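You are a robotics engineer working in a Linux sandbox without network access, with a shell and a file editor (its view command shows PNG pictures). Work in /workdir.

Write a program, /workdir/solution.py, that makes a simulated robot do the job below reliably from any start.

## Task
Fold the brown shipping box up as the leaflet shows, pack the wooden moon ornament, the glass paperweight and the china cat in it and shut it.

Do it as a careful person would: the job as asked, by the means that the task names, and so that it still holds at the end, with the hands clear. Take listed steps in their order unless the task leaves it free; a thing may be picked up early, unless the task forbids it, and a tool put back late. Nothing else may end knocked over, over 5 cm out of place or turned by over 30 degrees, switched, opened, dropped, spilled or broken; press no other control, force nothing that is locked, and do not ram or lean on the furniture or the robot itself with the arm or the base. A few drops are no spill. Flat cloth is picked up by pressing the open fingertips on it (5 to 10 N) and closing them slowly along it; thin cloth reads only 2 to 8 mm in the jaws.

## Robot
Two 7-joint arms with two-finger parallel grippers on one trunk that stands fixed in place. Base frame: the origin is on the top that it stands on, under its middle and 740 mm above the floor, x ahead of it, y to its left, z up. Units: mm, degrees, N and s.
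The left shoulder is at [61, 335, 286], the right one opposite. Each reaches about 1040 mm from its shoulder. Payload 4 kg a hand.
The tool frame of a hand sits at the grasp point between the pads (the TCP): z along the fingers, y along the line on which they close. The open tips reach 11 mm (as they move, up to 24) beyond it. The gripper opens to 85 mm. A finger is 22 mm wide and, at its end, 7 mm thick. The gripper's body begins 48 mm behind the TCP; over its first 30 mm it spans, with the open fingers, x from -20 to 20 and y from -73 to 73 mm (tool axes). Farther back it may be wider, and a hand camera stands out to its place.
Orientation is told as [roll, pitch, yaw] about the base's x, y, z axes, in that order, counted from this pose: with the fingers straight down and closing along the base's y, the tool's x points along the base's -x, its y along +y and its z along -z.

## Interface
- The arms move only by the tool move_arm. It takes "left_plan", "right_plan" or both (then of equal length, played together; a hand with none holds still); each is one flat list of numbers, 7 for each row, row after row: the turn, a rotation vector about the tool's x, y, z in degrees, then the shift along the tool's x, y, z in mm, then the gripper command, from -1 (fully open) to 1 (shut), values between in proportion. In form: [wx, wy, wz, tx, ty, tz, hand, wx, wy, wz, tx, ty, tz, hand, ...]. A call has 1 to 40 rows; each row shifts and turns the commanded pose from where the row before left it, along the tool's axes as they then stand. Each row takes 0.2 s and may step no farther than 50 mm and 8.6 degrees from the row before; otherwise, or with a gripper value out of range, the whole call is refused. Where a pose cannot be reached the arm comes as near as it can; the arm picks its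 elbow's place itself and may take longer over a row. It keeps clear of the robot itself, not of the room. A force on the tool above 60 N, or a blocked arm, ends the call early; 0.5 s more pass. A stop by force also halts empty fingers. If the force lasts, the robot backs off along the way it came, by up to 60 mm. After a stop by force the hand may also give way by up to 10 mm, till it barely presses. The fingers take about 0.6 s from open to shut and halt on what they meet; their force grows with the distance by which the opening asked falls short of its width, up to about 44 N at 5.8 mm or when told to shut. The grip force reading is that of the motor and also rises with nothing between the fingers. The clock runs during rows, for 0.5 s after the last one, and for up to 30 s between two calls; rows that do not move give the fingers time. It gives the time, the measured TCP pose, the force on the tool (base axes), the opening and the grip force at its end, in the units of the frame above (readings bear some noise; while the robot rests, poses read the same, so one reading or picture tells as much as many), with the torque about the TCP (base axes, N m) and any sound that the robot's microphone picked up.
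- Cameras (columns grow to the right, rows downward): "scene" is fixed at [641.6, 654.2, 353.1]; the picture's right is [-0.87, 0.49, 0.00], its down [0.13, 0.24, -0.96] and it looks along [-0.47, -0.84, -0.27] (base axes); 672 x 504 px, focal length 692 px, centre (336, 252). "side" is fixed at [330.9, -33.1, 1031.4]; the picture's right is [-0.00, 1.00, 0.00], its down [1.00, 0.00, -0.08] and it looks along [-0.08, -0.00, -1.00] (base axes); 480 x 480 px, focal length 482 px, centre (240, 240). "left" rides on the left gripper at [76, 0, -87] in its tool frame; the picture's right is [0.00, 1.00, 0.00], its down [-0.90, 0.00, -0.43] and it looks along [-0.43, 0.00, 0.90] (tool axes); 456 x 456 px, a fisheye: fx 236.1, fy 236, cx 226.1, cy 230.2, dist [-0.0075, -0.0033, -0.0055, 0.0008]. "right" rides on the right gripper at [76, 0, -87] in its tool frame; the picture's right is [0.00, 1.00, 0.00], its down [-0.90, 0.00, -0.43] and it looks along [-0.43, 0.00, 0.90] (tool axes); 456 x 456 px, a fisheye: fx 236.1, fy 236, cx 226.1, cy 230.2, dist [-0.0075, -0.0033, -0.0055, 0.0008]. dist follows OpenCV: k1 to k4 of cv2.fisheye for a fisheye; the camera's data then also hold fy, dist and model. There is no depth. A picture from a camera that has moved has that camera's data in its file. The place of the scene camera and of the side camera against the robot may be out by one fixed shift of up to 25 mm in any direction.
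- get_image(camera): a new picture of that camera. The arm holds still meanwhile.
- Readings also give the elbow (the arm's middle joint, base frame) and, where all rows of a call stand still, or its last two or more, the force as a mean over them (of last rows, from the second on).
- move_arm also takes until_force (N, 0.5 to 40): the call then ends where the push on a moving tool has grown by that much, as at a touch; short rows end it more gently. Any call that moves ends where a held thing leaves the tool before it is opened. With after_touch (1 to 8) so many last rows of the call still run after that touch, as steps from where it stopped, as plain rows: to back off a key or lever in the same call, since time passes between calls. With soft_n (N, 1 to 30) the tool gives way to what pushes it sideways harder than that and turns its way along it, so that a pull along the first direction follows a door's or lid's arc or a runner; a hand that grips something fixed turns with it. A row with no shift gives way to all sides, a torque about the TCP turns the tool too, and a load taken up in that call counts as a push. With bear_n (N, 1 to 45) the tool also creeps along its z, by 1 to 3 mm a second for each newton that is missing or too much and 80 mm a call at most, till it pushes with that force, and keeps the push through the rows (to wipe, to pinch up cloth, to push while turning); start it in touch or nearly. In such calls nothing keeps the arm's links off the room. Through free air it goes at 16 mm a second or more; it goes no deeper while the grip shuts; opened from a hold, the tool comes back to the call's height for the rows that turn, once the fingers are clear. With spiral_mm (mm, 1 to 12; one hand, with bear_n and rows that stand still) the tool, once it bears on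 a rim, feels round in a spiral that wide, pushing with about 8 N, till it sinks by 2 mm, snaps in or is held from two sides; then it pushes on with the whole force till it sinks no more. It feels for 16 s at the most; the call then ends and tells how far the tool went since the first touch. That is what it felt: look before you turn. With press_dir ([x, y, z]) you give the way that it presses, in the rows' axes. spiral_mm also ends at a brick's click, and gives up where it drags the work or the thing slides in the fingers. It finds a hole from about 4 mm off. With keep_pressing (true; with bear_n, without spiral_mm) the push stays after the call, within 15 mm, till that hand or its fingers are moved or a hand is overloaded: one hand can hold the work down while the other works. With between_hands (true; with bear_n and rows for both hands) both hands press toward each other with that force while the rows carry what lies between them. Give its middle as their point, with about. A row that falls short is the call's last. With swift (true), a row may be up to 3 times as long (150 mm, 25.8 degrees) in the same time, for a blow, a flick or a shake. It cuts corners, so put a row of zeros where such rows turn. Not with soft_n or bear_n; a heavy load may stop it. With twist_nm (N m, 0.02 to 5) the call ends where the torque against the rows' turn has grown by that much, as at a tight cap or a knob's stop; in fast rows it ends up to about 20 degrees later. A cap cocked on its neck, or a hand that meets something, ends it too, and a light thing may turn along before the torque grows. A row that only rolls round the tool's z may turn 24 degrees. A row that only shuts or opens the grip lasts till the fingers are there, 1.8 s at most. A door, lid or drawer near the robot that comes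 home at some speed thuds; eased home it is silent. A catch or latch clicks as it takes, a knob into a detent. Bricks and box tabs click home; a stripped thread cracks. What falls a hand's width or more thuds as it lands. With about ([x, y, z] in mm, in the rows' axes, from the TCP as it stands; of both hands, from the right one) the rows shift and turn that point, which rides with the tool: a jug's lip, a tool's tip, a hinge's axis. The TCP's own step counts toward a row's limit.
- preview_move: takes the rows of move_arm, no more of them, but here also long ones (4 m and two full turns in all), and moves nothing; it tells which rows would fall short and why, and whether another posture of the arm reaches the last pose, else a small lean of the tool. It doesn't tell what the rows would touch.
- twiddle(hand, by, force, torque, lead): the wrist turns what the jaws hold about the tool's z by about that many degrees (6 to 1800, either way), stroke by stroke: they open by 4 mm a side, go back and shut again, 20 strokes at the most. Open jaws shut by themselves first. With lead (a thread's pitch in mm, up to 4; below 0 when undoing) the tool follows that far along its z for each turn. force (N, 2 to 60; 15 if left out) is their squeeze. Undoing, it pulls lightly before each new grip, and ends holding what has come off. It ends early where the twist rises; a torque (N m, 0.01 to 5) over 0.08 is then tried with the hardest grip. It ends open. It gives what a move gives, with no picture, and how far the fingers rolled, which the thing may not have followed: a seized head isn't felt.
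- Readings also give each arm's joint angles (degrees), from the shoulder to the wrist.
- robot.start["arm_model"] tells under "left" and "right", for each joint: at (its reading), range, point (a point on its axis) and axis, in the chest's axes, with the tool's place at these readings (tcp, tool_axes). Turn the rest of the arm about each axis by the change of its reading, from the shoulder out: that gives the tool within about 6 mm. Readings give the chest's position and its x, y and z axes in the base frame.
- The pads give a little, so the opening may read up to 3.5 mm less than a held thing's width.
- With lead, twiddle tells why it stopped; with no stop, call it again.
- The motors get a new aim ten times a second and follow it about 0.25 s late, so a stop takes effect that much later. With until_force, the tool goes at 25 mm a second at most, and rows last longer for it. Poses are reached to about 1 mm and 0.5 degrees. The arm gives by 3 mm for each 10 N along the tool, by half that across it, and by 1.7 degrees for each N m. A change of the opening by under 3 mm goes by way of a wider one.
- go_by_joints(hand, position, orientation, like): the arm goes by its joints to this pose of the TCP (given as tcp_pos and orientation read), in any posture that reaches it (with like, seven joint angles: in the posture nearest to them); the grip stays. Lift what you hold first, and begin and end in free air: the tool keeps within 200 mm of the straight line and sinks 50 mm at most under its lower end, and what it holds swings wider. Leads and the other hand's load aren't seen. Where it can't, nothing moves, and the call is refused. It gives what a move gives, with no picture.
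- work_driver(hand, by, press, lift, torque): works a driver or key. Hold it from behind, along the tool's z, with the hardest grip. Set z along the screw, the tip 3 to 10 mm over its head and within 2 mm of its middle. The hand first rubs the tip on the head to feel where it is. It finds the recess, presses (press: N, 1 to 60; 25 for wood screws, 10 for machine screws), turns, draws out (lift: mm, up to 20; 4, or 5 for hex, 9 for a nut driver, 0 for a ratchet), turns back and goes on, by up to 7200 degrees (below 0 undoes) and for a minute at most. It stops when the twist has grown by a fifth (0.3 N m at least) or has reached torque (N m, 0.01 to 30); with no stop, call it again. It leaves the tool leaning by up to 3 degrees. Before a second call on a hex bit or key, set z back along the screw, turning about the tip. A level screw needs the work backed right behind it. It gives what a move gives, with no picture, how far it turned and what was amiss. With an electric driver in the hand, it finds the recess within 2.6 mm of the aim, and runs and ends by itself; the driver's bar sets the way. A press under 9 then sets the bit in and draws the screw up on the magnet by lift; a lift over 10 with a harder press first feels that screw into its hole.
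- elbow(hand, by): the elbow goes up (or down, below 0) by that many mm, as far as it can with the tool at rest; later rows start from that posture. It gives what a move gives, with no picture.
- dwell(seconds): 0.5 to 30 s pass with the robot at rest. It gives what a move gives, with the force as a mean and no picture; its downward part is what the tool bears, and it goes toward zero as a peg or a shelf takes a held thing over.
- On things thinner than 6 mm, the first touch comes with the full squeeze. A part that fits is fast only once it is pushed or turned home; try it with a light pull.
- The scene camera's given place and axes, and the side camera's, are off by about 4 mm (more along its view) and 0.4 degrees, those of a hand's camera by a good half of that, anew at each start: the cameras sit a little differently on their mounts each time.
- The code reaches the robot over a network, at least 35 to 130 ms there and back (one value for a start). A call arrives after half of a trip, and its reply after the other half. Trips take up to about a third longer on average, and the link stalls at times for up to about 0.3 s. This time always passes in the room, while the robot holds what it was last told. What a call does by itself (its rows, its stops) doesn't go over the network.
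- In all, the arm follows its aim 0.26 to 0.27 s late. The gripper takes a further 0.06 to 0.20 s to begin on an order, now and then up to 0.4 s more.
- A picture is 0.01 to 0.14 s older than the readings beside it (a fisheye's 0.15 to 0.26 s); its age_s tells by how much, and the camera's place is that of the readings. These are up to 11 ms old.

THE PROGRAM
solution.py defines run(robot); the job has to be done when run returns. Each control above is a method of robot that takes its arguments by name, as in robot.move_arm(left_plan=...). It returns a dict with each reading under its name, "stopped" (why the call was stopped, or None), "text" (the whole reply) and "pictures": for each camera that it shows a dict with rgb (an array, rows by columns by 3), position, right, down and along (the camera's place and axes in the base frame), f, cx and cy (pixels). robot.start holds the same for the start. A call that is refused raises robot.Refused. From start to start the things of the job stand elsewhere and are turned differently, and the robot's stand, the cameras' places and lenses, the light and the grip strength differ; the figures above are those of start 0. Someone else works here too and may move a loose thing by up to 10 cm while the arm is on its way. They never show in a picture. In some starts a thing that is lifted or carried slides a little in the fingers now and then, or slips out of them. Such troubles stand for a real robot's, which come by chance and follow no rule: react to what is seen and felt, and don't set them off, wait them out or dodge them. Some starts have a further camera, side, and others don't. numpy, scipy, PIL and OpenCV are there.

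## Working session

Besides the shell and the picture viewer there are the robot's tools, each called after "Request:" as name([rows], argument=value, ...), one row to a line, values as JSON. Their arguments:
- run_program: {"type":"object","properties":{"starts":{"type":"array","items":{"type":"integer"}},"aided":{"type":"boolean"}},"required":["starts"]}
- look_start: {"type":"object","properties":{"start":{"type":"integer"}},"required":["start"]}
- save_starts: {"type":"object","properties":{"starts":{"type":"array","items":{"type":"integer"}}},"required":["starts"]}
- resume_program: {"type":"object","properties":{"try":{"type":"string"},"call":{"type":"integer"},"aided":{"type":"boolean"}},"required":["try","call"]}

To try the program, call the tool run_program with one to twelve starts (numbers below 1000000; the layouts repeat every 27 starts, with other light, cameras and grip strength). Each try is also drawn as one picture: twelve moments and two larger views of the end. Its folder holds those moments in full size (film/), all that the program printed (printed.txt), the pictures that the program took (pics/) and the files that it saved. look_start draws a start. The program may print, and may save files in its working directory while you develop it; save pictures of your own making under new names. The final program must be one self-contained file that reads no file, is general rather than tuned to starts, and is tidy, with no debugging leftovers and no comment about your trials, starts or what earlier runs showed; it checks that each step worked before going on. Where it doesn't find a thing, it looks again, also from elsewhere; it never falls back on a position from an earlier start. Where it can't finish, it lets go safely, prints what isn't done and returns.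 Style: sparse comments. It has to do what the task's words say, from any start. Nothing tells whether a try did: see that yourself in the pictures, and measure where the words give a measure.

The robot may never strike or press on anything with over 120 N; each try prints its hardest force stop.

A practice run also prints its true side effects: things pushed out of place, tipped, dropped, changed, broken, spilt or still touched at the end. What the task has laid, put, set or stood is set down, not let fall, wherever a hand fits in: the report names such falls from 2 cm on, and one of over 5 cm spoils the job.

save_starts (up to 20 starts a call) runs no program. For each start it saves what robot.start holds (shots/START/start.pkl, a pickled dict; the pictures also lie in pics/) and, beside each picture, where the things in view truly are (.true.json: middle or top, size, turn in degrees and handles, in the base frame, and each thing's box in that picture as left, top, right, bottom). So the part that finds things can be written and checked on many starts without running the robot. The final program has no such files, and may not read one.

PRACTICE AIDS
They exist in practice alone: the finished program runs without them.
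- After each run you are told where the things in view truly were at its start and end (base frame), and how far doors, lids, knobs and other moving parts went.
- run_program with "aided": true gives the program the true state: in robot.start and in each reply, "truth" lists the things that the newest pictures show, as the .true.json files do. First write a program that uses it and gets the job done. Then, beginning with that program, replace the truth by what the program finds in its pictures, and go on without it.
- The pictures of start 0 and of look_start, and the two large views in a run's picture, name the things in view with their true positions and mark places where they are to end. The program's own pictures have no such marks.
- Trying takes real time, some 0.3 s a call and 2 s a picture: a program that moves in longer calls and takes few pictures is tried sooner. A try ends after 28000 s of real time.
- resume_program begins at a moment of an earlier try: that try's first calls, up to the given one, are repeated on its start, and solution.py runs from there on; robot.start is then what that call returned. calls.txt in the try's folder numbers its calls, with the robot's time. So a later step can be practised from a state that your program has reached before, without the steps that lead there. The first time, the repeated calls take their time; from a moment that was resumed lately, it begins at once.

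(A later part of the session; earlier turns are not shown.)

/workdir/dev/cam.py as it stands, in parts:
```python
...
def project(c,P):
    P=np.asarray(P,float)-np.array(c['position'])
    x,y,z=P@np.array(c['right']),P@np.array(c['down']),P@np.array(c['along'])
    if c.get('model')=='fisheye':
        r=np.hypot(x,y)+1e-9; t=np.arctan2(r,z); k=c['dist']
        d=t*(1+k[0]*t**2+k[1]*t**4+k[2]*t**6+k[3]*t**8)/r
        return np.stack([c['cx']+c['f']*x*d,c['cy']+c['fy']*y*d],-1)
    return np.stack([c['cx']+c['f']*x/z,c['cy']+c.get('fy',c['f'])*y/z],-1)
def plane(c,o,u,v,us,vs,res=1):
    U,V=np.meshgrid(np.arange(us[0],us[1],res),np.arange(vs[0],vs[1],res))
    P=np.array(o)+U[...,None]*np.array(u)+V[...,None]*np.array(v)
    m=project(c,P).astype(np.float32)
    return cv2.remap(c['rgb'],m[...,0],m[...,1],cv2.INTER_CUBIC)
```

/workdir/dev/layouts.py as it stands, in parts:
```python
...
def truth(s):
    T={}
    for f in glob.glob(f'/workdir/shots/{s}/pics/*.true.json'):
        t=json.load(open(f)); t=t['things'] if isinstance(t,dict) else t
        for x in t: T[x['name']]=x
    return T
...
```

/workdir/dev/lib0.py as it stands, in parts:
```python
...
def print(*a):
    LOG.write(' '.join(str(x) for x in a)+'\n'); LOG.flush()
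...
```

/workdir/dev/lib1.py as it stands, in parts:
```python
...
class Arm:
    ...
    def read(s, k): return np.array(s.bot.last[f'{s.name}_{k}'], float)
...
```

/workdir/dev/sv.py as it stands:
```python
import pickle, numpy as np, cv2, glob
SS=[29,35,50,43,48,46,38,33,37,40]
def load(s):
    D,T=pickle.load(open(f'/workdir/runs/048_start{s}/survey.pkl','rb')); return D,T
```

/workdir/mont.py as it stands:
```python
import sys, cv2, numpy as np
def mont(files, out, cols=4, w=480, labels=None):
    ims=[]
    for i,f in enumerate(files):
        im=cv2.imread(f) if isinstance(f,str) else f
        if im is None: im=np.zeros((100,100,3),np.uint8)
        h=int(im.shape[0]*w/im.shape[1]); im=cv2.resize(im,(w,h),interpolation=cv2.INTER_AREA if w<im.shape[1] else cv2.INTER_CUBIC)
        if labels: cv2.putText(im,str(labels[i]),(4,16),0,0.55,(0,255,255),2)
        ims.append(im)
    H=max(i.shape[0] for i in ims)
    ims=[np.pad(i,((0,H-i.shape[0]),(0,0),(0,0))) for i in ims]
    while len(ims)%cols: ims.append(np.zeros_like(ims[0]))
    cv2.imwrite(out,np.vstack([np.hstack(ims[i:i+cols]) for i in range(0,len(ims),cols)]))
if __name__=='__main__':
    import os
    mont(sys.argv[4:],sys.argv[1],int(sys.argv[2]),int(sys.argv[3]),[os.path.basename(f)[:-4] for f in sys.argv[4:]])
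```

View /workdir/m1.png

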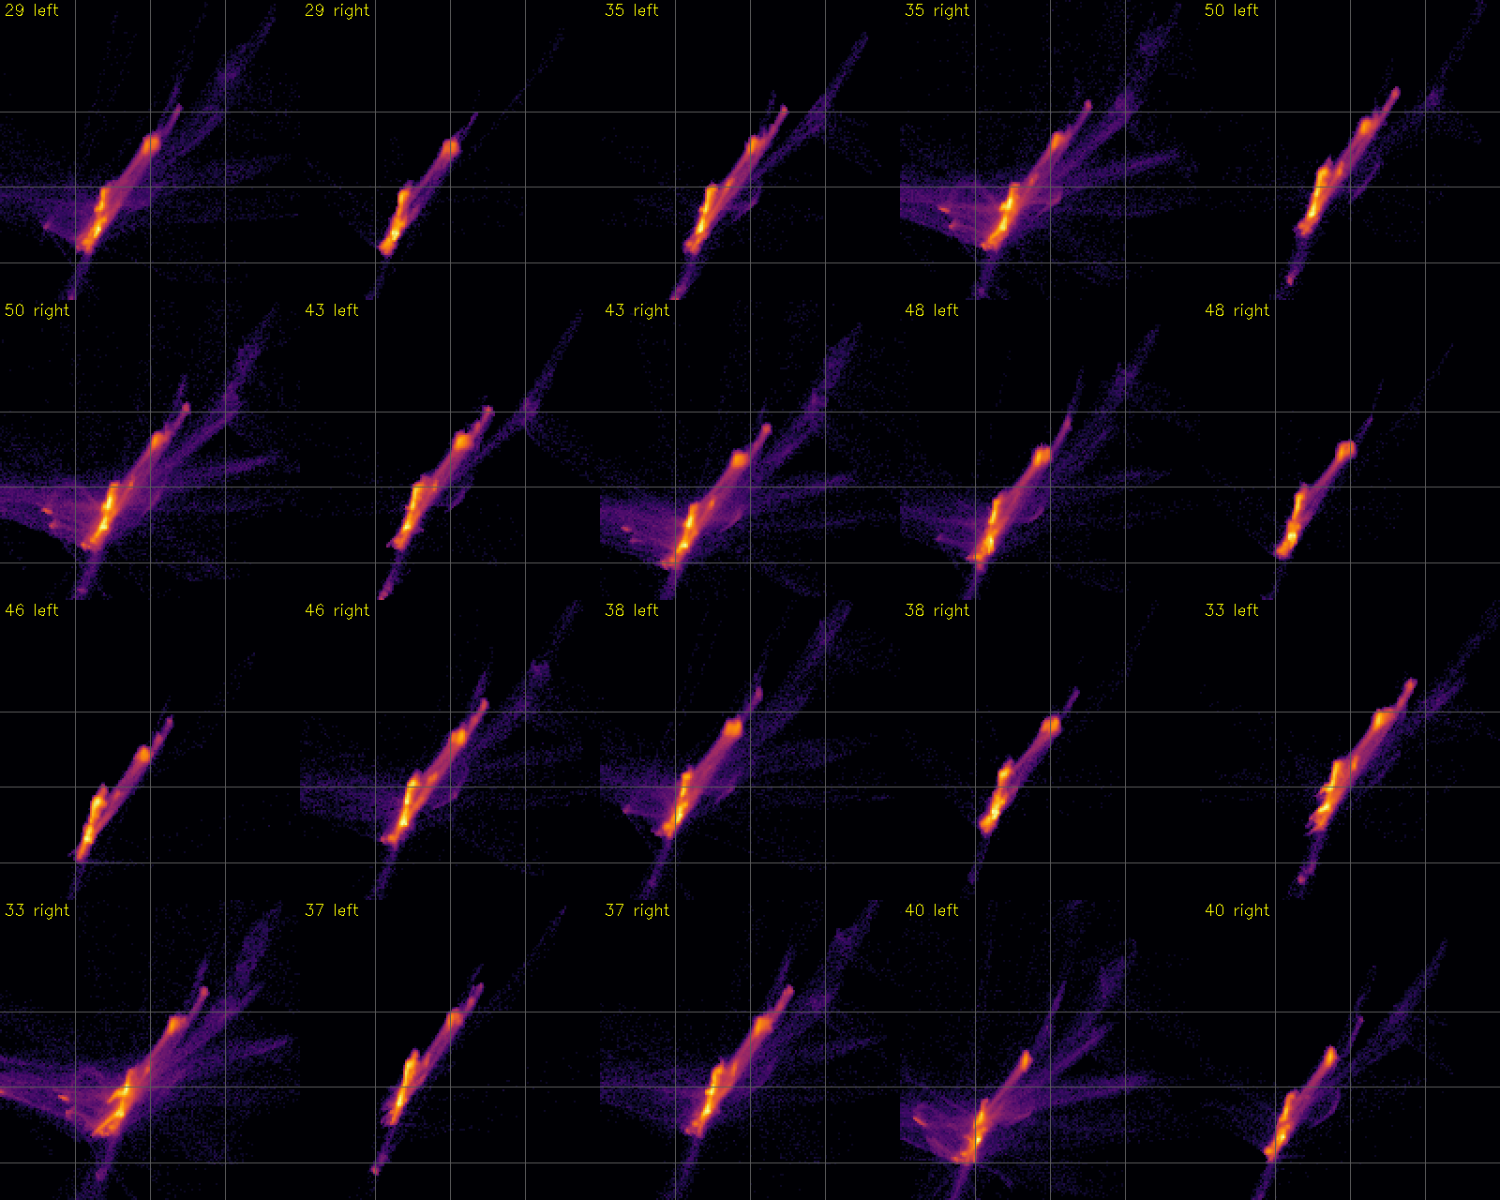

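```bash
cd /workdir; python3 - <<'EOF'
import sys; sys.path.insert(0,'/workdir/dev'); sys.path.insert(0,'/workdir')
from sv import *; from mont import mont
ims=[]
for s,k in ((50,2),(46,4),(29,3),(33,4),(40,2)):
    D,T=load(s); n,c,_=D[k]
    I=cv2.GaussianBlur(c['rgb'].astype(np.float32),(0,0),1.5); L=np.log(I+4)
    a=L[...,0]-L[...,1]; b=L[...,1]-L[...,2]
    ims.append(c['rgb'][:300,:,::-1].copy())
    for t,lo,hi in ((a,-.02,.28),(b,0,.35),(b-1.6*a,-.06,.12)):
        ims.append(cv2.applyColorMap((np.clip((t-lo)/(hi-lo),0,1)*255).astype(np.uint8),cv2.COLORMAP_TURBO)[:300])
mont(ims,'/workdir/m1.png',4,380)
EOF
```

```text
(no output)
```

View /workdir/m1.png

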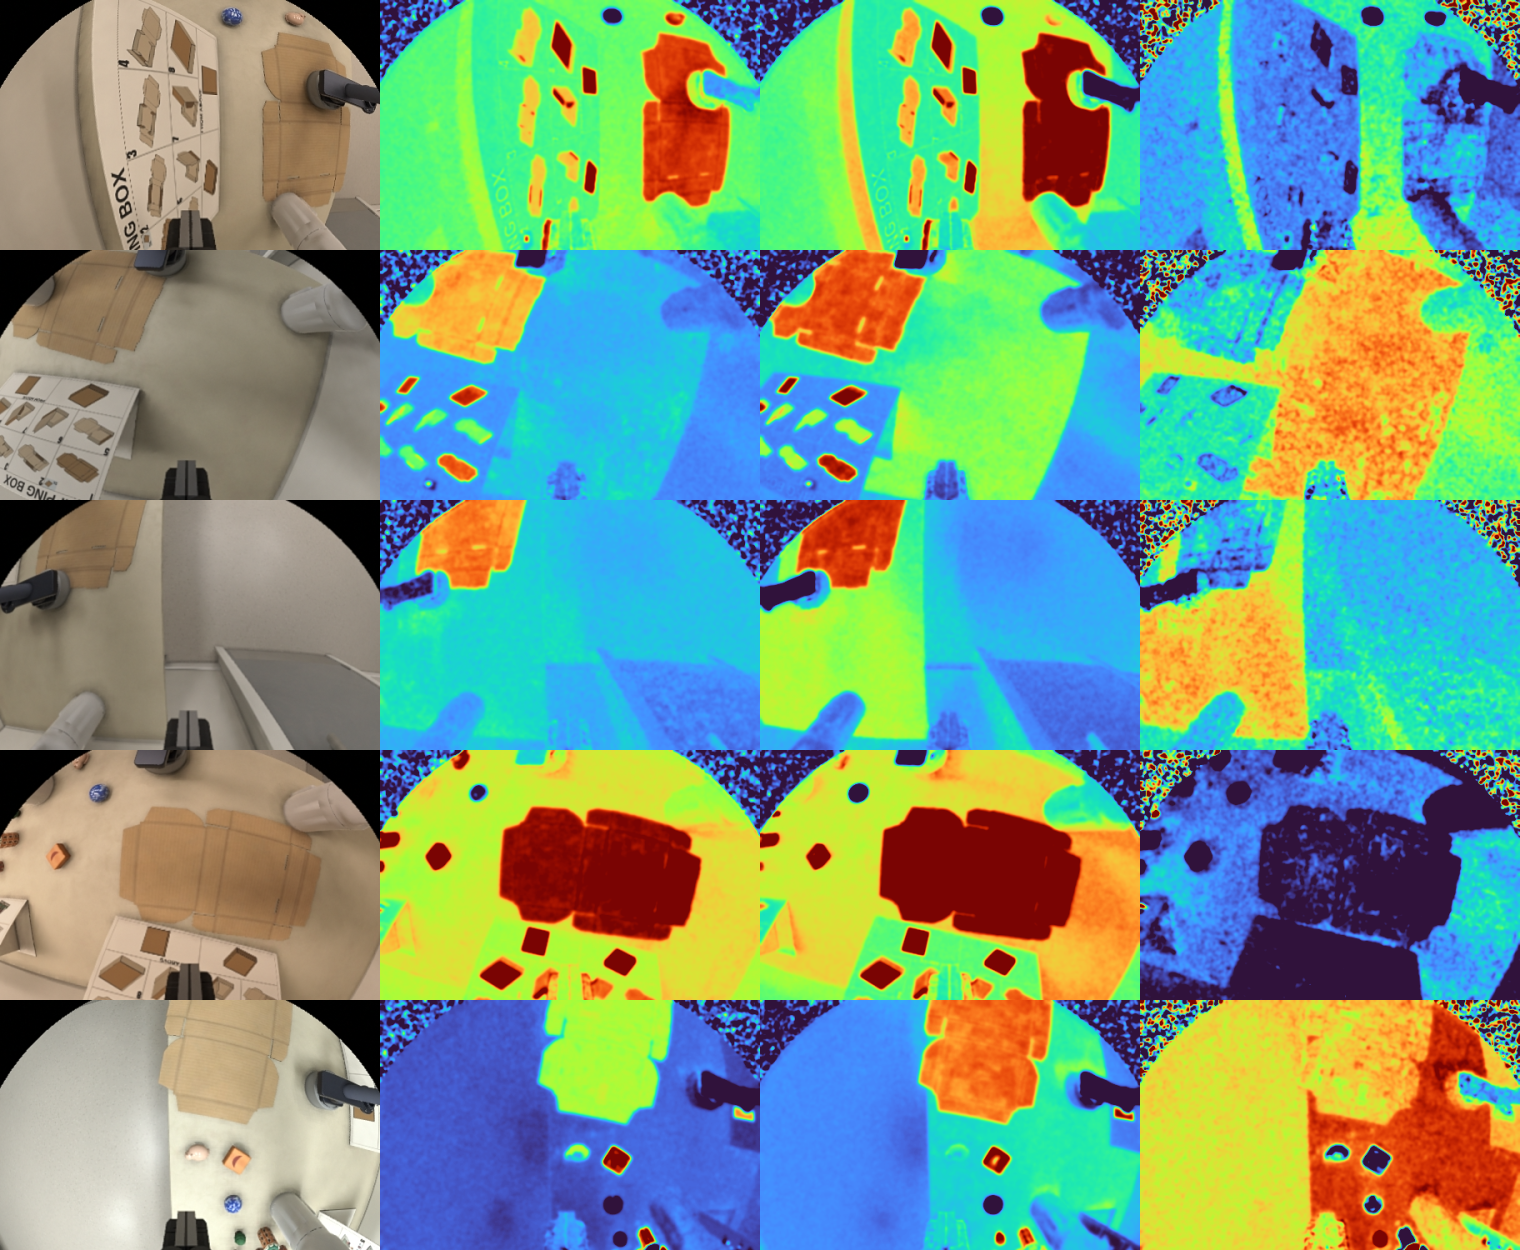

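```bash
cd /workdir; grep -h -i "drag" runs/0{06,07,08,17,18,19}*/log.txt runs/0{06,07,08,17,18}*/printed.txt 2>/dev/null | cut -c1-200 | head; grep -n "drag" runs/018_start17/solution.py | tail -4; python3 - <<'EOF'
import sys; sys.path.insert(0,'/workdir/dev'); sys.path.insert(0,'/workdir')
from sv import *; from cam import plane; from layouts import OUT
ims=[]
for s,k in ((33,4),(40,3)):
    D,T=load(s); t=T['brown shipping box']; a=np.radians(t['yaw']); X=np.array([np.cos(a),np.sin(a),0]); Y=np.array([-np.sin(a),np.cos(a),0])
    c=D[k][1]; im=plane(c,[*t['centre'][:2],3],Y,X,(-200,330),(-165,165),.4)[:,:,::-1].copy()
    cv2.polylines(im,[((OUT[:,::-1]+[200,165])/.4).astype(np.int32)],True,(255,0,0),1)
    ims.append(im)
cv2.imwrite('/workdir/m1.png',np.vstack(ims))
EOF
```

```text
dragged box [255.0, 25.0, 2.0] -5.0 0 
#5 19s dragged box [249, -24, 2] -3.0   | r [ 21.2 -42.4 -10.9] F[-1.5  2.3 11. ]
#10 28s dragged box [256, -51, 2] 0.0   | r [  0.6  18.2 -11.1] F[0.4 2.9 9. ]
138:def drag(b, a, goal, f=10, gain=1.2):
143:    tell(b, 'dragged', a); a.lift(30)
172:        drag(b, b.right, (255, -60, 0))
```

View /workdir/m1.png

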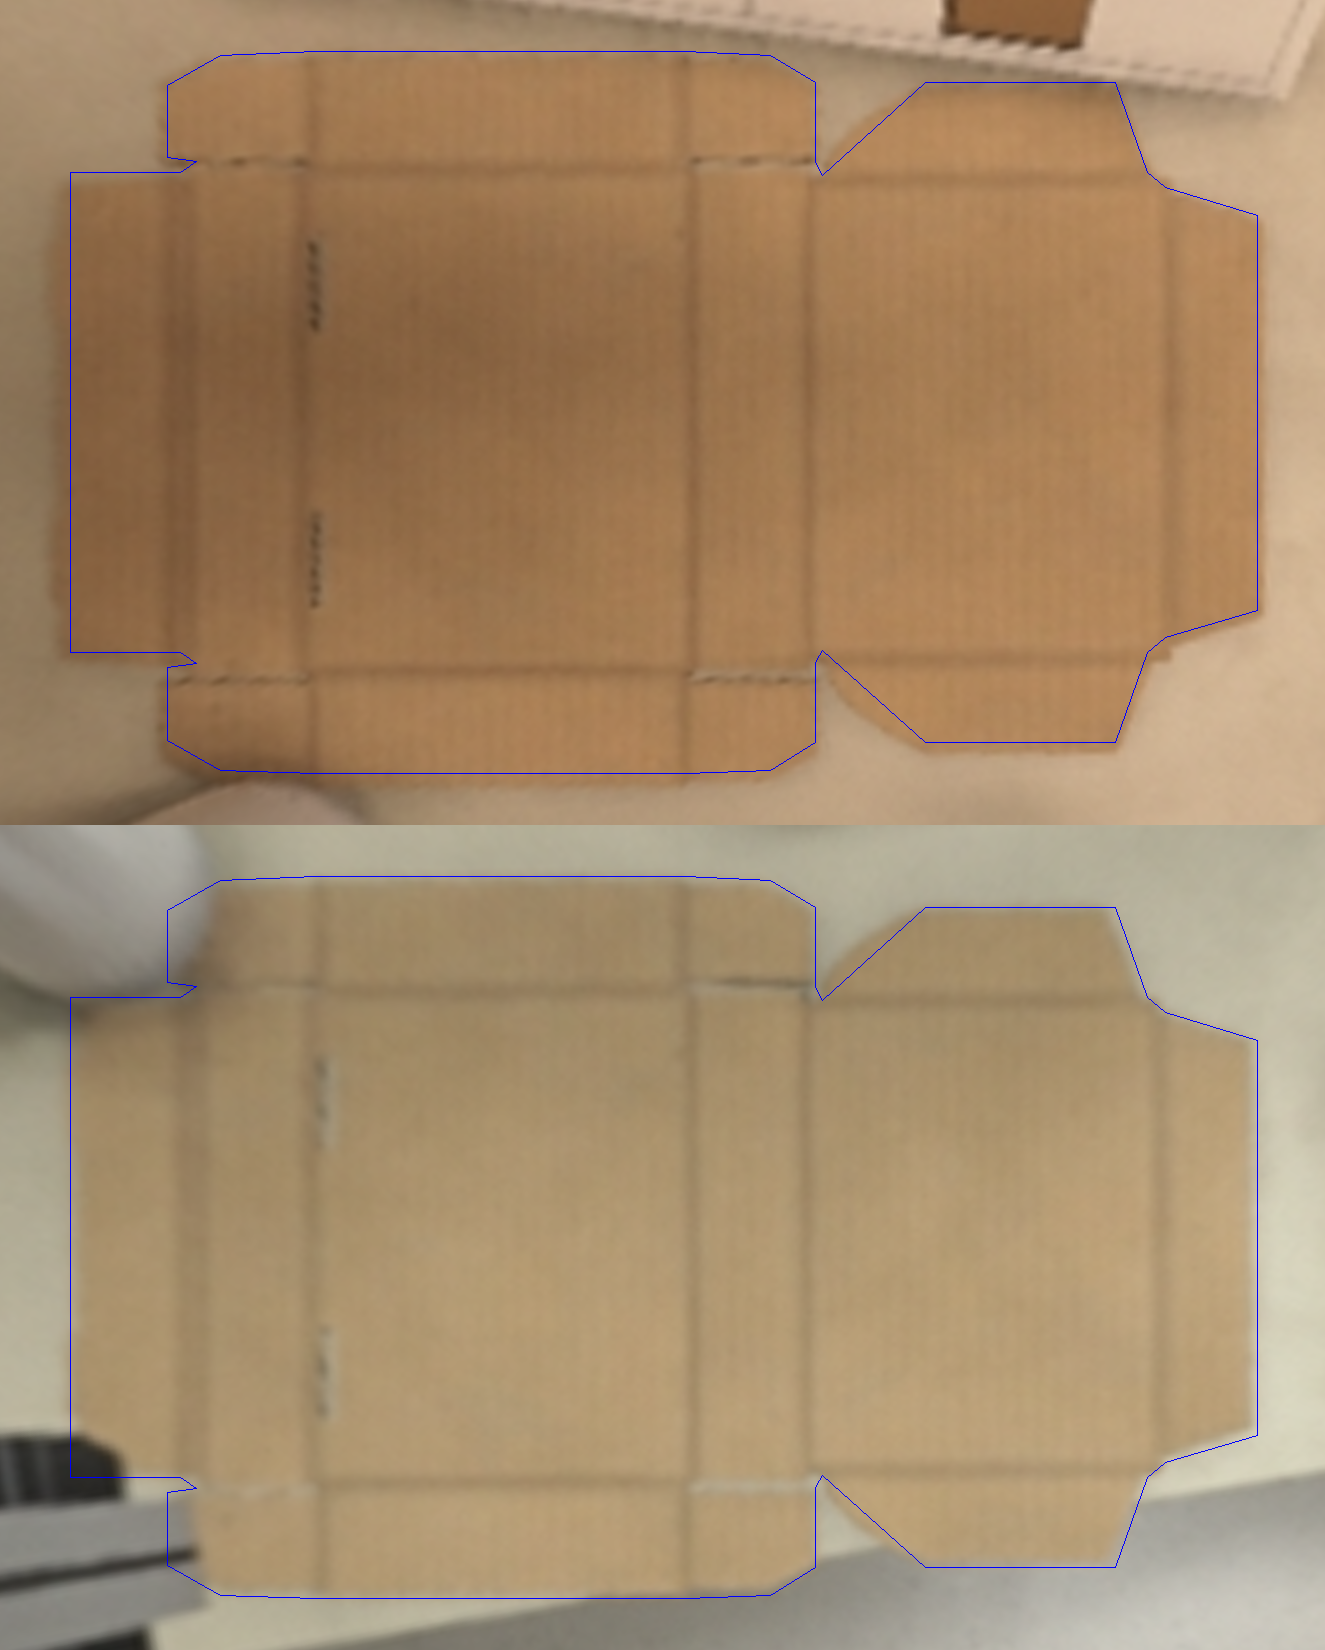

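```bash
mkdir -p /workdir/src; cd /workdir/src; cat > a_base.py <<'EOF'
"""Folds a mailer box up from its flat blank, packs three ornaments in it and shuts it.

Units: mm, degrees, N, s. A pose is (TCP position, tool axes). The box's own frame has its
origin under the middle of its floor, with the lid toward +y.
"""
from itertools import product
from types import SimpleNamespace

import cv2
import numpy as np
from scipy import ndimage
from scipy.spatial.transform import Rotation

X, Y, UP = np.eye(3)
TIP = 23.8 * UP
OPEN_TIP = 10.5 * UP
WIDE = 85


class Trouble(Exception):
    """A step can't go on."""


# Geometry

def vec(*values):
    return np.array(values, float)


def norm(v):
    return np.linalg.norm(v, axis=-1)


def unit(v):
    return v / np.maximum(norm(v), 1e-9)[..., None]


def dot(a, b):
    return (a * b).sum(-1)


def sind(angle):
    return np.sin(np.radians(angle))


def cosd(angle):
    return np.cos(np.radians(angle))


def wrap(angle):
    return (angle + 180) % 360 - 180


def bearing(v):
    return np.degrees(np.arctan2(v[..., 1], v[..., 0]))


def turn(axis, angle):
    return Rotation.from_rotvec(np.multiply.outer(np.radians(angle), axis)).as_matrix()


def down(yaw, lean=(0, 0)):
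    """Tool axes with the fingers down, the camera toward yaw and the wrist leaning toward lean."""
    upright = turn(UP, yaw) @ np.diag([1., -1., -1.])
    return Rotation.from_rotvec([-lean[1], lean[0], 0], degrees=True).as_matrix() @ upright


def yaw_and_lean(axes):
    back = -axes[:, 2]
    lean = unit(back[:2]) * np.degrees(np.arctan2(norm(back[:2]), back[2]))
    return bearing(Rotation.from_rotvec([lean[1], -lean[0], 0], degrees=True).apply(axes[:, 0])), lean


def reach_to(point, yaw, lean=(0, 0), edge=(0, 0), end=TIP):
    """The pose that puts the fingers' end, or the spot `edge` beside its middle, at a point."""
    axes = down(yaw, lean)
    return vec(*point) - axes @ (end + down(yaw).T @ vec(*edge, 0)), axes


def tip_of(pose):
    return pose[0] + pose[1] @ TIP


def shifted(pose, by):
    return pose[0] + by, pose[1]


def stacked(poses):
    return np.array([p for p, _ in poses]), np.array([axes for _, axes in poses])


def between(start, poses, step=45, spin=8):
    """Poses at short steps along straight lines of the fingertips."""
    path = []
    for pose in poses:
        a, b = tip_of(start), tip_of(pose)
        twist = Rotation.from_matrix(start[1].T @ pose[1]).as_rotvec()
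        count = int(max(norm(b - a) / step, np.degrees(norm(twist)) / spin) + .999) or 1
        for k in np.arange(1, count + 1) / count:
            axes = start[1] @ Rotation.from_rotvec(twist * k).as_matrix()
            path.append((a + (b - a) * k - axes @ TIP, axes))
        start = pose
    return path


class Frame:
    """An upright frame on the table."""

    def __init__(self, x, y, yaw):
        self.origin, self.yaw, self.axes = vec(x, y, 0), yaw, turn(UP, yaw)

    def point(self, p):
        return self.origin + np.asarray(p, float) @ self.axes.T

    def local(self, p):
        return (p - self.origin) @ self.axes

    def pose(self, pose):
        return self.point(pose[0]), self.axes @ pose[1]

    def inner(self, x, y, yaw):
        return Frame(*self.point([x, y, 0])[:2], self.yaw + yaw)


EOF
cat > b_model.py <<'EOF'
# The box

def both_sides(half):
    return half + [(-x, y) for x, y in reversed(half)]


def cut_pattern():
    """Each panel's parent, a point of its crease, its outward direction and its flat outline."""
    panels = {
        'floor': (None, (0, 0), (0, 1), both_sides([(99, -76.5), (99, 76.5)])),
        'front': ('floor', (0, -76.5), (0, -1), both_sides([(100.5, -121.5), (100.5, -76.5)])),
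        'rim': ('front', (0, -121.5), (0, -1), both_sides([(98, -128.2), (98, -121.5)])),
        'inner': ('rim', (0, -128.2), (0, -1), both_sides([(96, -172), (96, -128.2)])),
        'back': ('floor', (0, 76.5), (0, 1), both_sides([(100.5, 76.5), (100.5, 121.5)])),
        'lid': ('back', (0, 121.5), (0, 1), both_sides([(95, 121.5), (95, 264.6)])),
        'flap': ('lid', (0, 264.6), (0, 1), both_sides([(90, 264.6), (79, 303)])),
    }
    for s, tag in ((1, '+'), (-1, '-')):
        for name, parent, crease, outward, outline in (
                ('side', 'floor', (99, 0), (1, 0), [(99, -74.5), (144.5, -74.5), (144.5, 74.5), (99, 74.5)]),
                ('front ear', 'side' + tag, (0, -73.5), (0, -1),
                 [(102, -73.5), (102, -133), (131, -133), (143, -112), (143, -73.5)]),
                ('back ear', 'side' + tag, (0, 73.2), (0, 1),
                 [(102, 73.2), (143, 73.2), (143, 108), (132, 126), (102, 126)]),
                ('wing', 'lid', (94.6, 0), (1, 0),
                 [(94.6, 126), (108, 136), (122, 152), (132, 170), (132, 246), (94.6, 259)])):
            panels[name + tag] = (parent, (s * crease[0], crease[1]), (s * outward[0], outward[1]),
                                  [(s * x, y) for x, y in outline])
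    return panels


def along_outline(outline, spacing):
    """Evenly spread points of an outline at half the card's thickness, and the directions there."""
    points, tangents = [], []
    corners = [vec(x, y, 1.5) for x, y in outline]
    for a, b in zip(corners, corners[1:] + corners[:1]):
        count = max(1, round(norm(b - a) / spacing))
        points += [a + (b - a) * (k + .5) / count for k in range(count)]
        tangents += [unit(b - a)] * count
    return np.array(points), np.array(tangents)


def closed_outline(outline, spacing):
    corners = [vec(x, y, 1.5) for x, y in outline]
    return np.vstack([np.linspace(a, b, int(norm(b - a) / spacing) + 1, endpoint=False)
                      for a, b in zip(corners, corners[1:] + corners[:1])])


PANELS = cut_pattern()
EDGES = {name: along_outline(panel[3], 7) for name, panel in PANELS.items()}
OUTLINES = {name: closed_outline(panel[3], 16) for name, panel in PANELS.items()}


class Box(Frame):
    """The box's place and the angles of its creases (0 is flat)."""

    def __init__(self, x, y, yaw, angles=None):
        super().__init__(x, y, yaw)
        self.angles = dict.fromkeys(PANELS, 0.) | (angles or {})
        self.place = vec(x, y, yaw)

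    def folded(self, angles):
        return Box(*self.place, self.angles | angles)

    def moved(self, place):
        return Box(*place, self.angles)

    def panels(self):
        """For each panel, the turn and shift that take it from the flat blank to where it is."""
        placed = {None: (self.axes, self.origin)}
        for name, (parent, crease, outward, _) in PANELS.items():
            axes, origin = placed[parent]
            fold, pivot = turn(np.cross(vec(*outward, 0), UP), self.angles[name]), vec(*crease, 1.5)
            placed[name] = axes @ fold, origin + axes @ (pivot - fold @ pivot)
        del placed[None]
        return placed

    def outlines(self):
        return {name: OUTLINES[name] @ axes.T + origin for name, (axes, origin) in self.panels().items()}

    def cloud(self):
        """Points on the edges and faces of all panels."""
        points = []
        for outline in self.outlines().values():
            middle = outline.mean(0)
            points += [outline, (2 * outline[::2] + middle) / 3, (outline[::4] + 2 * middle) / 3]
        return np.vstack(points)

    def raised(self):
        points = self.cloud()
        return points[points[:, 2] > 8]


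# The robot, as spheres

UPPER_ARM, FOREARM, WRIST = 420.8, 314.4, 309.5
SHOULDERS = {1: vec(60, 330, 286), -1: vec(60, -330, 286)}
ARM_RADII = vec(48, 48, 50, 54, 52, 52)


def hand_spheres(gap):
    """Rows of x, y, z and radius in the tool frame, up to the wrist."""
    k = gap / WIDE
    finger = [(0, gap / 2 + 3 * k, 14 - 13 * k, 11), (0, 3 + 47 * k, -4 - 14 * k, 13),
              (0, 14 + 36 * k, -30 - 10 * k, 21), (0, 36 + 14 * k, -63, 23), (55, 25, -160, 26)]
    middle = [(0, 0, -74, 30), (0, 0, -110, 43), (0, 0, -150, 46), (80, 0, -90, 26),
              (0, 0, -200, 48), (0, 0, -255, 50), (0, 0, -WRIST, 54)]
    return np.array(finger + [(x, -y, z, r) for x, y, z, r in finger] + middle)


def hand_at(p, axes, gap):
    spheres = hand_spheres(gap)
    return p[..., None, :] + spheres[:, :3] @ np.swapaxes(axes, -1, -2), spheres[:, 3]


def arm_at(side, p, axes, gap, elbow=None):
    """An arm's sphere centres and radii, and how far it is from its joints' ends, in about mm."""
    shoulder, along = SHOULDERS[side], axes[..., 2]
    wrist = p - WRIST * along
    span, out = norm(wrist - shoulder), unit(wrist - shoulder)
    across = unit(np.cross(UP, out))
    if elbow is None:
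        c = np.clip((UPPER_ARM ** 2 + span ** 2 - FOREARM ** 2) / (2 * UPPER_ARM * span), -1, 1)[..., None]
        elbow = shoulder + UPPER_ARM * (c * out + np.sqrt(1 - c * c) * np.cross(out, across))
    forearm = unit(wrist - elbow)
    bend_axis = np.cross(forearm, along)
    bend_axis = unit(bend_axis * np.sign(dot(bend_axis, across) + 1e-9)[..., None])
    roll = np.degrees(np.arccos(np.clip(-dot(bend_axis, axes[..., 1]), -1, 1)))
    bend = np.degrees(np.arccos(np.clip(dot(forearm, along), -1, 1)))
    slack = np.min([span - 244, 715 - span, 158 - roll, 2 * (115 - bend), 8 + bend * .7], axis=0)
    links = [wrist + (elbow - wrist) * k for k in (.25, .5, .75, 1)]
    links += [elbow + (shoulder - elbow) * k for k in (.22, .45)]
    centres, radii = hand_at(p, axes, gap)
    return np.concatenate([centres, np.stack(links, -2)], -2), np.r_[radii, ARM_RADII], slack


def trunk_spheres():
    spheres = [(0, 0, z, 47) for z in (0, 25, 55)] + [(x, 0, 106, 28) for x in range(-90, 51, 20)]
    spheres += [(-.12 * (z - 100), 0, z, 30) for z in range(130, 720, 30)]
    for x, y, _ in SHOULDERS.values():
        spheres += [(x, y, z, 49 if z < 220 else 66) for z in range(0, 301, 25)]
    return np.array(spheres, float)


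TRUNK = trunk_spheres()


def apart(a, a_radii, b, b_radii=0):
    """The least gap between two sets of spheres."""
    squares = dot(a, a)[..., :, None] + dot(b, b)[..., None, :] - 2 * a @ np.swapaxes(b, -1, -2)
    gaps = np.sqrt(np.maximum(squares, 0)) - a_radii[:, None] - b_radii
    return gaps.min((-1, -2), initial=999)


EOF
cat > c_sight.py <<'EOF'
# Seeing

MOUNT_SPREAD = vec(2.5, 2.5, 3, .005, .005, .005, .01)


class Camera:
    """What is learnt about a hand camera: its true mount and lens scale, and the table's colour in it."""

    def __init__(self):
        self.mount = np.zeros(7)
        self.table = np.zeros(2)


class View:
    """A hand camera's picture as log colour ratios, with a mask of what isn't the robot itself."""

    def __init__(self, picture, camera, spheres):
        self.camera, self.lens, self.place = camera, picture, np.array(picture['position'], float)
        self.axes = np.array([picture[key] for key in ('right', 'down', 'along')], float)
        self.rgb = cv2.GaussianBlur(picture['rgb'].astype(np.float32), (0, 0), .8)
        logs = np.log(self.rgb + 4)
        self.colour = logs[..., :2] - logs[..., 1:]
        self.clear = self.without_robot(spheres)

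    def without_robot(self, spheres):
        height, width = self.rgb.shape[:2]
        u, v = np.meshgrid(np.arange(0, width, 2) - self.lens['cx'], np.arange(0, height, 2) - self.lens['cy'])
        angle, around = np.hypot(u, v) / self.lens['f'], np.arctan2(v, u)
        rays = np.dstack([np.sin(angle) * np.cos(around), np.sin(angle) * np.sin(around), np.cos(angle)]) @ self.axes
        offsets = spheres[:, :3] - self.place
        cones = np.sqrt(np.maximum(1 - (spheres[:, 3] / norm(offsets)) ** 2, 0))
        hidden = cv2.resize((rays @ unit(offsets).T > cones).any(2).astype(np.uint8), (width, height))
        light = self.rgb.max(2)
        patches = ndimage.label(light < min(62, .42 * np.percentile(light, 80)))[0]
        rim = np.unique(np.r_[patches[0], patches[-1], patches[:, 0], patches[:, -1]])
        hidden |= ndimage.binary_fill_holes(np.isin(patches, rim[rim > 0]) & (np.arange(height) > height / 2)[:, None])
        hidden |= np.isin(patches, rim[rim > 0])
        return cv2.dilate(hidden, np.ones((7, 7), np.uint8)) == 0

    def project(self, points, mount=None):
        mount = self.camera.mount if mount is None else mount
        q = (points - self.place) @ self.axes.T - mount[:3]
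        q = q + np.cross(mount[3:6], q)
        radius = norm(q[..., :2]) + 1e-9
        angle = np.minimum(np.arctan2(radius, q[..., 2]), 1.5)
        bent = angle * np.polyval([*self.lens['dist'][::-1], 1], angle ** 2) * (1 + mount[6])
        scale = vec(self.lens['f'], self.lens['fy'])
        return q[..., :2] * (bent / radius)[..., None] * scale + (self.lens['cx'], self.lens['cy'])

    @staticmethod
    def sample(image, pixels, order=0):
        return ndimage.map_coordinates(image.astype(np.float32), [pixels[..., 1], pixels[..., 0]], order=order)

    def fill(self, shapes):
        mask = np.zeros(self.clear.shape, np.uint8)
        for pixels in shapes:
            cv2.fillPoly(mask, [np.round(pixels * 16).astype(np.int32)], 1, shift=4)
        return mask

    def silhouette(self, box):
        return self.fill(self.project(outline) for outline in box.outlines().values())

    def tints(self, blur=0):
        """How much redder and how much yellower than the table each pixel is."""
        colour = cv2.GaussianBlur(self.colour, (0, 0), blur) if blur else self.colour
        return np.moveaxis(colour - self.camera.table, 2, 0)

    def card(self):
        red, yellow = self.tints()
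        return (red > .055) & (red < .26) & (yellow > .045)

    def bare_table(self):
        red, yellow = self.tints(1.5)
        return (np.abs(red) < .045) & (yellow - 1.2 * red > -.034) & (yellow < .13)


def plan_view(views, masks, points):
    """For each point, the number of views that show it in their mask and the number that show it at all."""
    hits, seen = np.zeros((2, *points.shape[:-1]))
    for view, mask in zip(views, masks):
        found = view.sample(view.clear * (1 + mask), view.project(points))
        hits += found == 2
        seen += found > 0
    return hits, seen


def table_grid(cell, z):
    xs, ys = np.arange(-250, 700, cell), np.arange(-1000, 1001, cell)
    return np.stack(np.broadcast_arrays(xs[:, None], ys[None, :], float(z)), -1)


def find_box(views, shape, yaws=range(0, 360, 3)):
    """Where the box's plan matches the card-coloured part of the table best, and how well."""
    cell, half = 5, 70
    grid = table_grid(cell, 3)
    hits, seen = plan_view(views, [view.card() for view in views], grid)
    card = np.pad((2 * hits - seen) / np.maximum(seen, 1), half).astype(np.float32)
    best = (-1, None)
    for yaw in yaws:
        plan = np.zeros((2 * half + 1,) * 2, np.uint8)
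        for outline in shape.moved((0, 0, yaw)).outlines().values():
            cv2.fillPoly(plan, [np.round(outline[:, 1::-1] / cell + half).astype(np.int32)], 1)
        pattern = 2. * plan - cv2.dilate(plan, np.ones((9, 9), np.uint8))
        match = cv2.matchTemplate(card, pattern.astype(np.float32), cv2.TM_CCORR) / np.abs(pattern).sum()
        i, j = np.unravel_index(match.argmax(), match.shape)
        if match[i, j] > best[0]:
            best = (match[i, j], shape.moved((*grid[i, j, :2], yaw)))
    return best


def edge_points(box):
    """All edge points of the box, the directions of the edges there and the panels' normals."""
    parts = [(EDGES[name][0] @ axes.T + origin, EDGES[name][1] @ axes.T, np.tile(axes[:, 2], (len(EDGES[name][0]), 1)))
             for name, (axes, origin) in box.panels().items()]
    return [np.vstack(part) for part in zip(*parts)]


def match_edges(view, box, reach):
    """Pairs points of the box's expected silhouette with the nearest true ends of the card."""
    points, tangents, faces = edge_points(box)
    pixels, shape = view.project(points), view.silhouette(box)
    normals = unit(view.project(points + tangents) - pixels)[:, ::-1] * (1, -1)
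    ahead, behind = (sum(view.sample(shape, pixels + s * k * normals) for k in (2.5, 4.5)) for s in (1, -1))
    normals *= np.where(ahead > behind, -1, 1)[:, None]
    face = np.sign(dot(view.project(points + faces) - pixels, normals)) * 1.5
    pixels = view.project(points + face[:, None] * faces)
    offsets = np.arange(-reach - 3, reach + 3.1, .5)
    line = pixels[:, None] + offsets[:, None] * normals[:, None]
    red, clear = view.sample(view.tints()[0], line, 1), view.sample(view.clear, line)
    inside, outside = red[:, :-12], red[:, 12:]
    valid = (clear[:, :-12] * clear[:, 12:] > 0) & (inside > .055) & (inside < .26) & (outside < .055)
    drop = ndimage.uniform_filter1d(red[:, 3:-9] - red[:, 9:-3], 3, axis=1)
    best = (valid * drop * (1 - .4 * np.abs(offsets[6:-6]) / reach)).argmax(1)
    rows = np.arange(len(best))
    near = np.clip(best[:, None] + np.arange(-4, 5), 0, drop.shape[1] - 1)
    weights = np.maximum(drop[rows[:, None], near] - .4 * drop[rows, best, None], 1e-9)
    found = dot(weights, offsets[6:-6][near]) / weights.sum(1)
    expected = (np.abs(ahead - behind) == 2) & (clear[:, len(offsets) // 2 - 6::12][:, :2].min(1) > 0)
    use = np.flatnonzero(expected & valid[rows, best] & (drop[rows, best] > .03))
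    return SimpleNamespace(use=use, face=face[use, None], normals=normals[use], expected=expected.sum(),
                           targets=(pixels + found[:, None] * normals)[use])


def fit_box(views, box, loose, calibrate=False, reaches=(22, 14, 8, 5, 4, 4)):
    """Fits the box's place, the creases in loose (name: spread) and, if asked, the cameras' mounts.

    Returns the box and the share of its expected silhouette that was found where the fit puts it.
    """
    cameras = list({id(view.camera): view.camera for view in views}.values()) if calibrate else []
    split = 3 + len(loose)
    prior = np.r_[box.place, [box.angles[name] for name in loose], np.zeros(7 * len(cameras))]
    spread = np.r_[30, 30, 10, list(loose.values()), np.tile(MOUNT_SPREAD, len(cameras))]
    state = np.concatenate([prior[:split]] + [camera.mount for camera in cameras])

    def box_of(values):
        return Box(*values[:3], box.angles | dict(zip(loose, values[3:split])))

    def misses(values):
        points, _, faces = edge_points(box_of(values))
        mounts = {id(camera): values[split + 7 * k:][:7] for k, camera in enumerate(cameras)}
        return np.concatenate([
            dot(view.project(points[m.use] + m.face * faces[m.use], mounts.get(id(view.camera))) - m.targets, m.normals)
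            for view, m in zip(views, matches)])

    for reach in reaches:
        matches = [match_edges(view, box_of(state), reach) for view in views]
        miss = misses(state)
        slopes = np.stack([(misses(state + step) - miss) * 100 for step in np.diag(spread) / 100], 1)
        change = np.zeros(len(state))
        for _ in range(4):
            weighted = slopes.T * (.1 / (1 + ((miss + slopes @ change) / (reach / 4)) ** 2))
            change = -np.linalg.solve(weighted @ slopes + np.eye(len(state)), weighted @ miss + (state - prior) / spread)
        state = state + change * spread
        for k, camera in enumerate(cameras):
            camera.mount = state[split + 7 * k:][:7]
    found = (np.abs(misses(state)) < 2).sum()
    return box_of(state), found / max(60, sum(m.expected for m in matches))


def learn_table_colour(views, box=None):
    """Takes the table's colour from beside the box or, lacking one, from the pictures at large."""
    for camera in {view.camera for view in views}:
        samples = []
        for view in (view for view in views if view.camera is camera):
            region = view.clear
            if box:
                shape = view.silhouette(box)
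                near, far = (cv2.dilate(shape, np.ones((size, size), np.uint8)) for size in (9, 41))
                region = region & (far > near)
            samples.append(cv2.GaussianBlur(view.colour, (0, 0), 1.5)[region])
        samples = np.vstack(samples)
        if box:
            beige = samples[:, 1] - 1.2 * samples[:, 0]
            samples = samples[beige > np.percentile(beige, 80) - .025]
        if len(samples) > 200:
            camera.table = np.median(samples, 0)


EOF
cat > ../dev/tv.py <<'EOF'
import sys; sys.path.insert(0,'/workdir/dev'); sys.path.insert(0,'/workdir')
import time, pickle
from mont import mont
import sv
def use(*names):
    g={}
    for n in names: exec(compile(open(f'/workdir/src/{n}.py').read(),n,'exec'),g)
    return g
def survey_views(G,s):
    import numpy as np
    D,T=sv.load(s); cams={'left':G['Camera'](),'right':G['Camera']()}; V=[]
    for n,c,r in D:
        S=[G['TRUNK']]
        for a,sg in (('left',1),('right',-1)):
            R=G['Rotation'].from_euler('xyz',r[a+'_orientation'],degrees=True).as_matrix()@np.diag([-1.,1,-1])
            C,rad,_=G['arm_at'](sg,np.array(r[a+'_tcp_pos']),R,0,np.array(r[a+'_elbow']))
            Q=np.c_[C,rad]
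            S.append(np.r_[Q[[0,5]],Q[-2:]] if a==n else Q)
        V.append(G['View'](c,cams[n],np.vstack(S)))
    return V,T,cams
EOF
cd /workdir; cat > dev/t1.py <<'EOF'
from tv import *
G=use('a_base','b_model','c_sight'); globals().update(G)
np.set_printoptions(precision=1,suppress=True,linewidth=200)
ims=[]
for s in sv.SS:
    t0=time.time(); V,T,cams=survey_views(G,s); V=V[2:]
    learn_table_colour(V)
    for c in cams.values(): c.table=c.table+[0,.03]
    sc,b=find_box(V,Box(0,0,0)); learn_table_colour(V,b)
    b1,q1=fit_box(V,b,{})
    b2,q2=fit_box(V,b,{},True)
    t=T['brown shipping box']; tr=np.r_[t['centre'][:2],t['yaw']]
    e=lambda b:np.r_[(b.place-tr)[:2],wrap(b.place[2]-tr[2])]
    print(s,round(sc,2),e(b),e(b1),round(q1,2),e(b2),round(q2,2),*[c.mount*[1,1,1,57.3,57.3,57.3,100] for c in cams.values()],round(time.time()-t0,1))
    if s in (29,50,40):
        for v in V[:4]:
            im=v.lens['rgb'][:,:,::-1].copy(); im[~v.clear]//=2; m=match_edges(v,b2,4)
            im[v.bare_table()&v.clear,1]=220
            for p in m.targets: cv2.circle(im,tuple(np.round(p).astype(int)),1,(255,0,0),-1)
            ims.append(im[:330])
mont(ims,'/workdir/m1.png',4,380)
EOF
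cd dev; python3 t1.py; python3 -c "
from layouts import truth
print({tuple(truth(s)['brown shipping box']['size']) for s in range(40) if 'brown shipping box' in truth(s)})
for n in ('china cat','wooden moon ornament','glass paperweight'): print({tuple(truth(s)[n]['size']) for s in range(40) if n in truth(s)})"
```

```text
29 0.82 [0. 0. 0.] [ 0.1 -0.6 -0.2] 0.98 [-0.1 -0.2 -0.1] 1.0 [-0.1  1.  -1.5  0.1 -0.  -0.1 -0.5] [ 0.7  1.   1.   0.1 -0.1 -0.   0. ] 5.3
35 0.76 [ 5.  5. -1.] [ 0.3  2.9 -0.1] 0.94 [-0.8  1.8 -0.1] 1.0 [-0.2  1.4 -0.9  0.1 -0.  -0.1 -0.6] [ 0.5  2.5 -0.7  0.2 -0.1  0.2 -0.5] 4.9
50 0.79 [ 0. -1. -1.] [-2.1 -2.8 -0.2] 0.87 [-1.2  0.7 -0. ] 0.99 [-0.2  1.3  1.5  0.2 -0.1 -0.1  0.2] [ 1.4 -1.2 -1.5 -0.2 -0.3  0.1 -0.5] 5.5
43 0.87 [ 3.  1. -1.] [-0.1  0.3  0.4] 0.99 [-0.5  0.4  0.4] 1.0 [ 0.3  0.6 -1.1  0.1 -0.1  0.  -0.4] [ 0.7  1.4 -0.5  0.   0.   0.  -0.3] 5.8
48 0.91 [1. 1. 1.] [-1.1  0.4 -0.2] 0.77 [-0.7  0.1  0.3] 1.0 [ 0.9  2.4 -1.3  0.3 -0.1 -0.1 -0.2] [-0.3  2.1  1.2  0.1  0.1  0.1  0.1] 5.8
46 0.83 [3. 0. 1.] [ 1.  -1.2  0.3] 0.97 [0.5 0.5 0.5] 1.0 [ 0.5  1.5  0.4  0.1 -0.1 -0.  -0.2] [ 0.4 -1.  -0.6 -0.2 -0.1  0.  -0.4] 6.0
38 0.86 [ 0. -2.  0.] [-1.3  0.3 -0.3] 0.99 [-0.4 -1.  -0.2] 1.0 [-0.3 -0.4 -0.2 -0.1  0.   0.1 -0.2] [ 0.6  1.2  0.9  0.1 -0.1 -0.1  0.2] 5.3
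33 0.92 [0. 0. 0.] [-0.2 -1.3  0.3] 0.87 [0.2 0.6 0.3] 1.0 [-0.1  0.4  1.8  0.1 -0.   0.   0.9] [-0.8  0.3 -1.4 -0.   0.   0.1 -0.6] 5.2
37 0.8 [-5.  0.  1.] [-2.8  2.3 -0.9] 0.77 [-1.3  2.3 -0.3] 1.0 [ 1.1  0.2 -0.1 -0.  -0.1 -0.1 -0.3] [ 3.8 -0.1 -0.  -0.1 -0.4  0.1 -0.3] 5.5
40 0.9 [ 0. -6.  1.] [ 0.7 -4.4  0.2] 0.96 [ 0.9 -3.4  0.4] 1.0 [ 2.4  1.2 -0.8  0.1 -0.  -0.2 -0.1] [ 0.8  1.4 -0.9  0.1 -0.1  0.1 -0.5] 5.6
{(198.0, 153.0, 3.0)}
{(55.0, 40.0, 27.0)}
{(48.0, 48.0, 28.0)}
{(48.0, 48.0, 31.0)}
```

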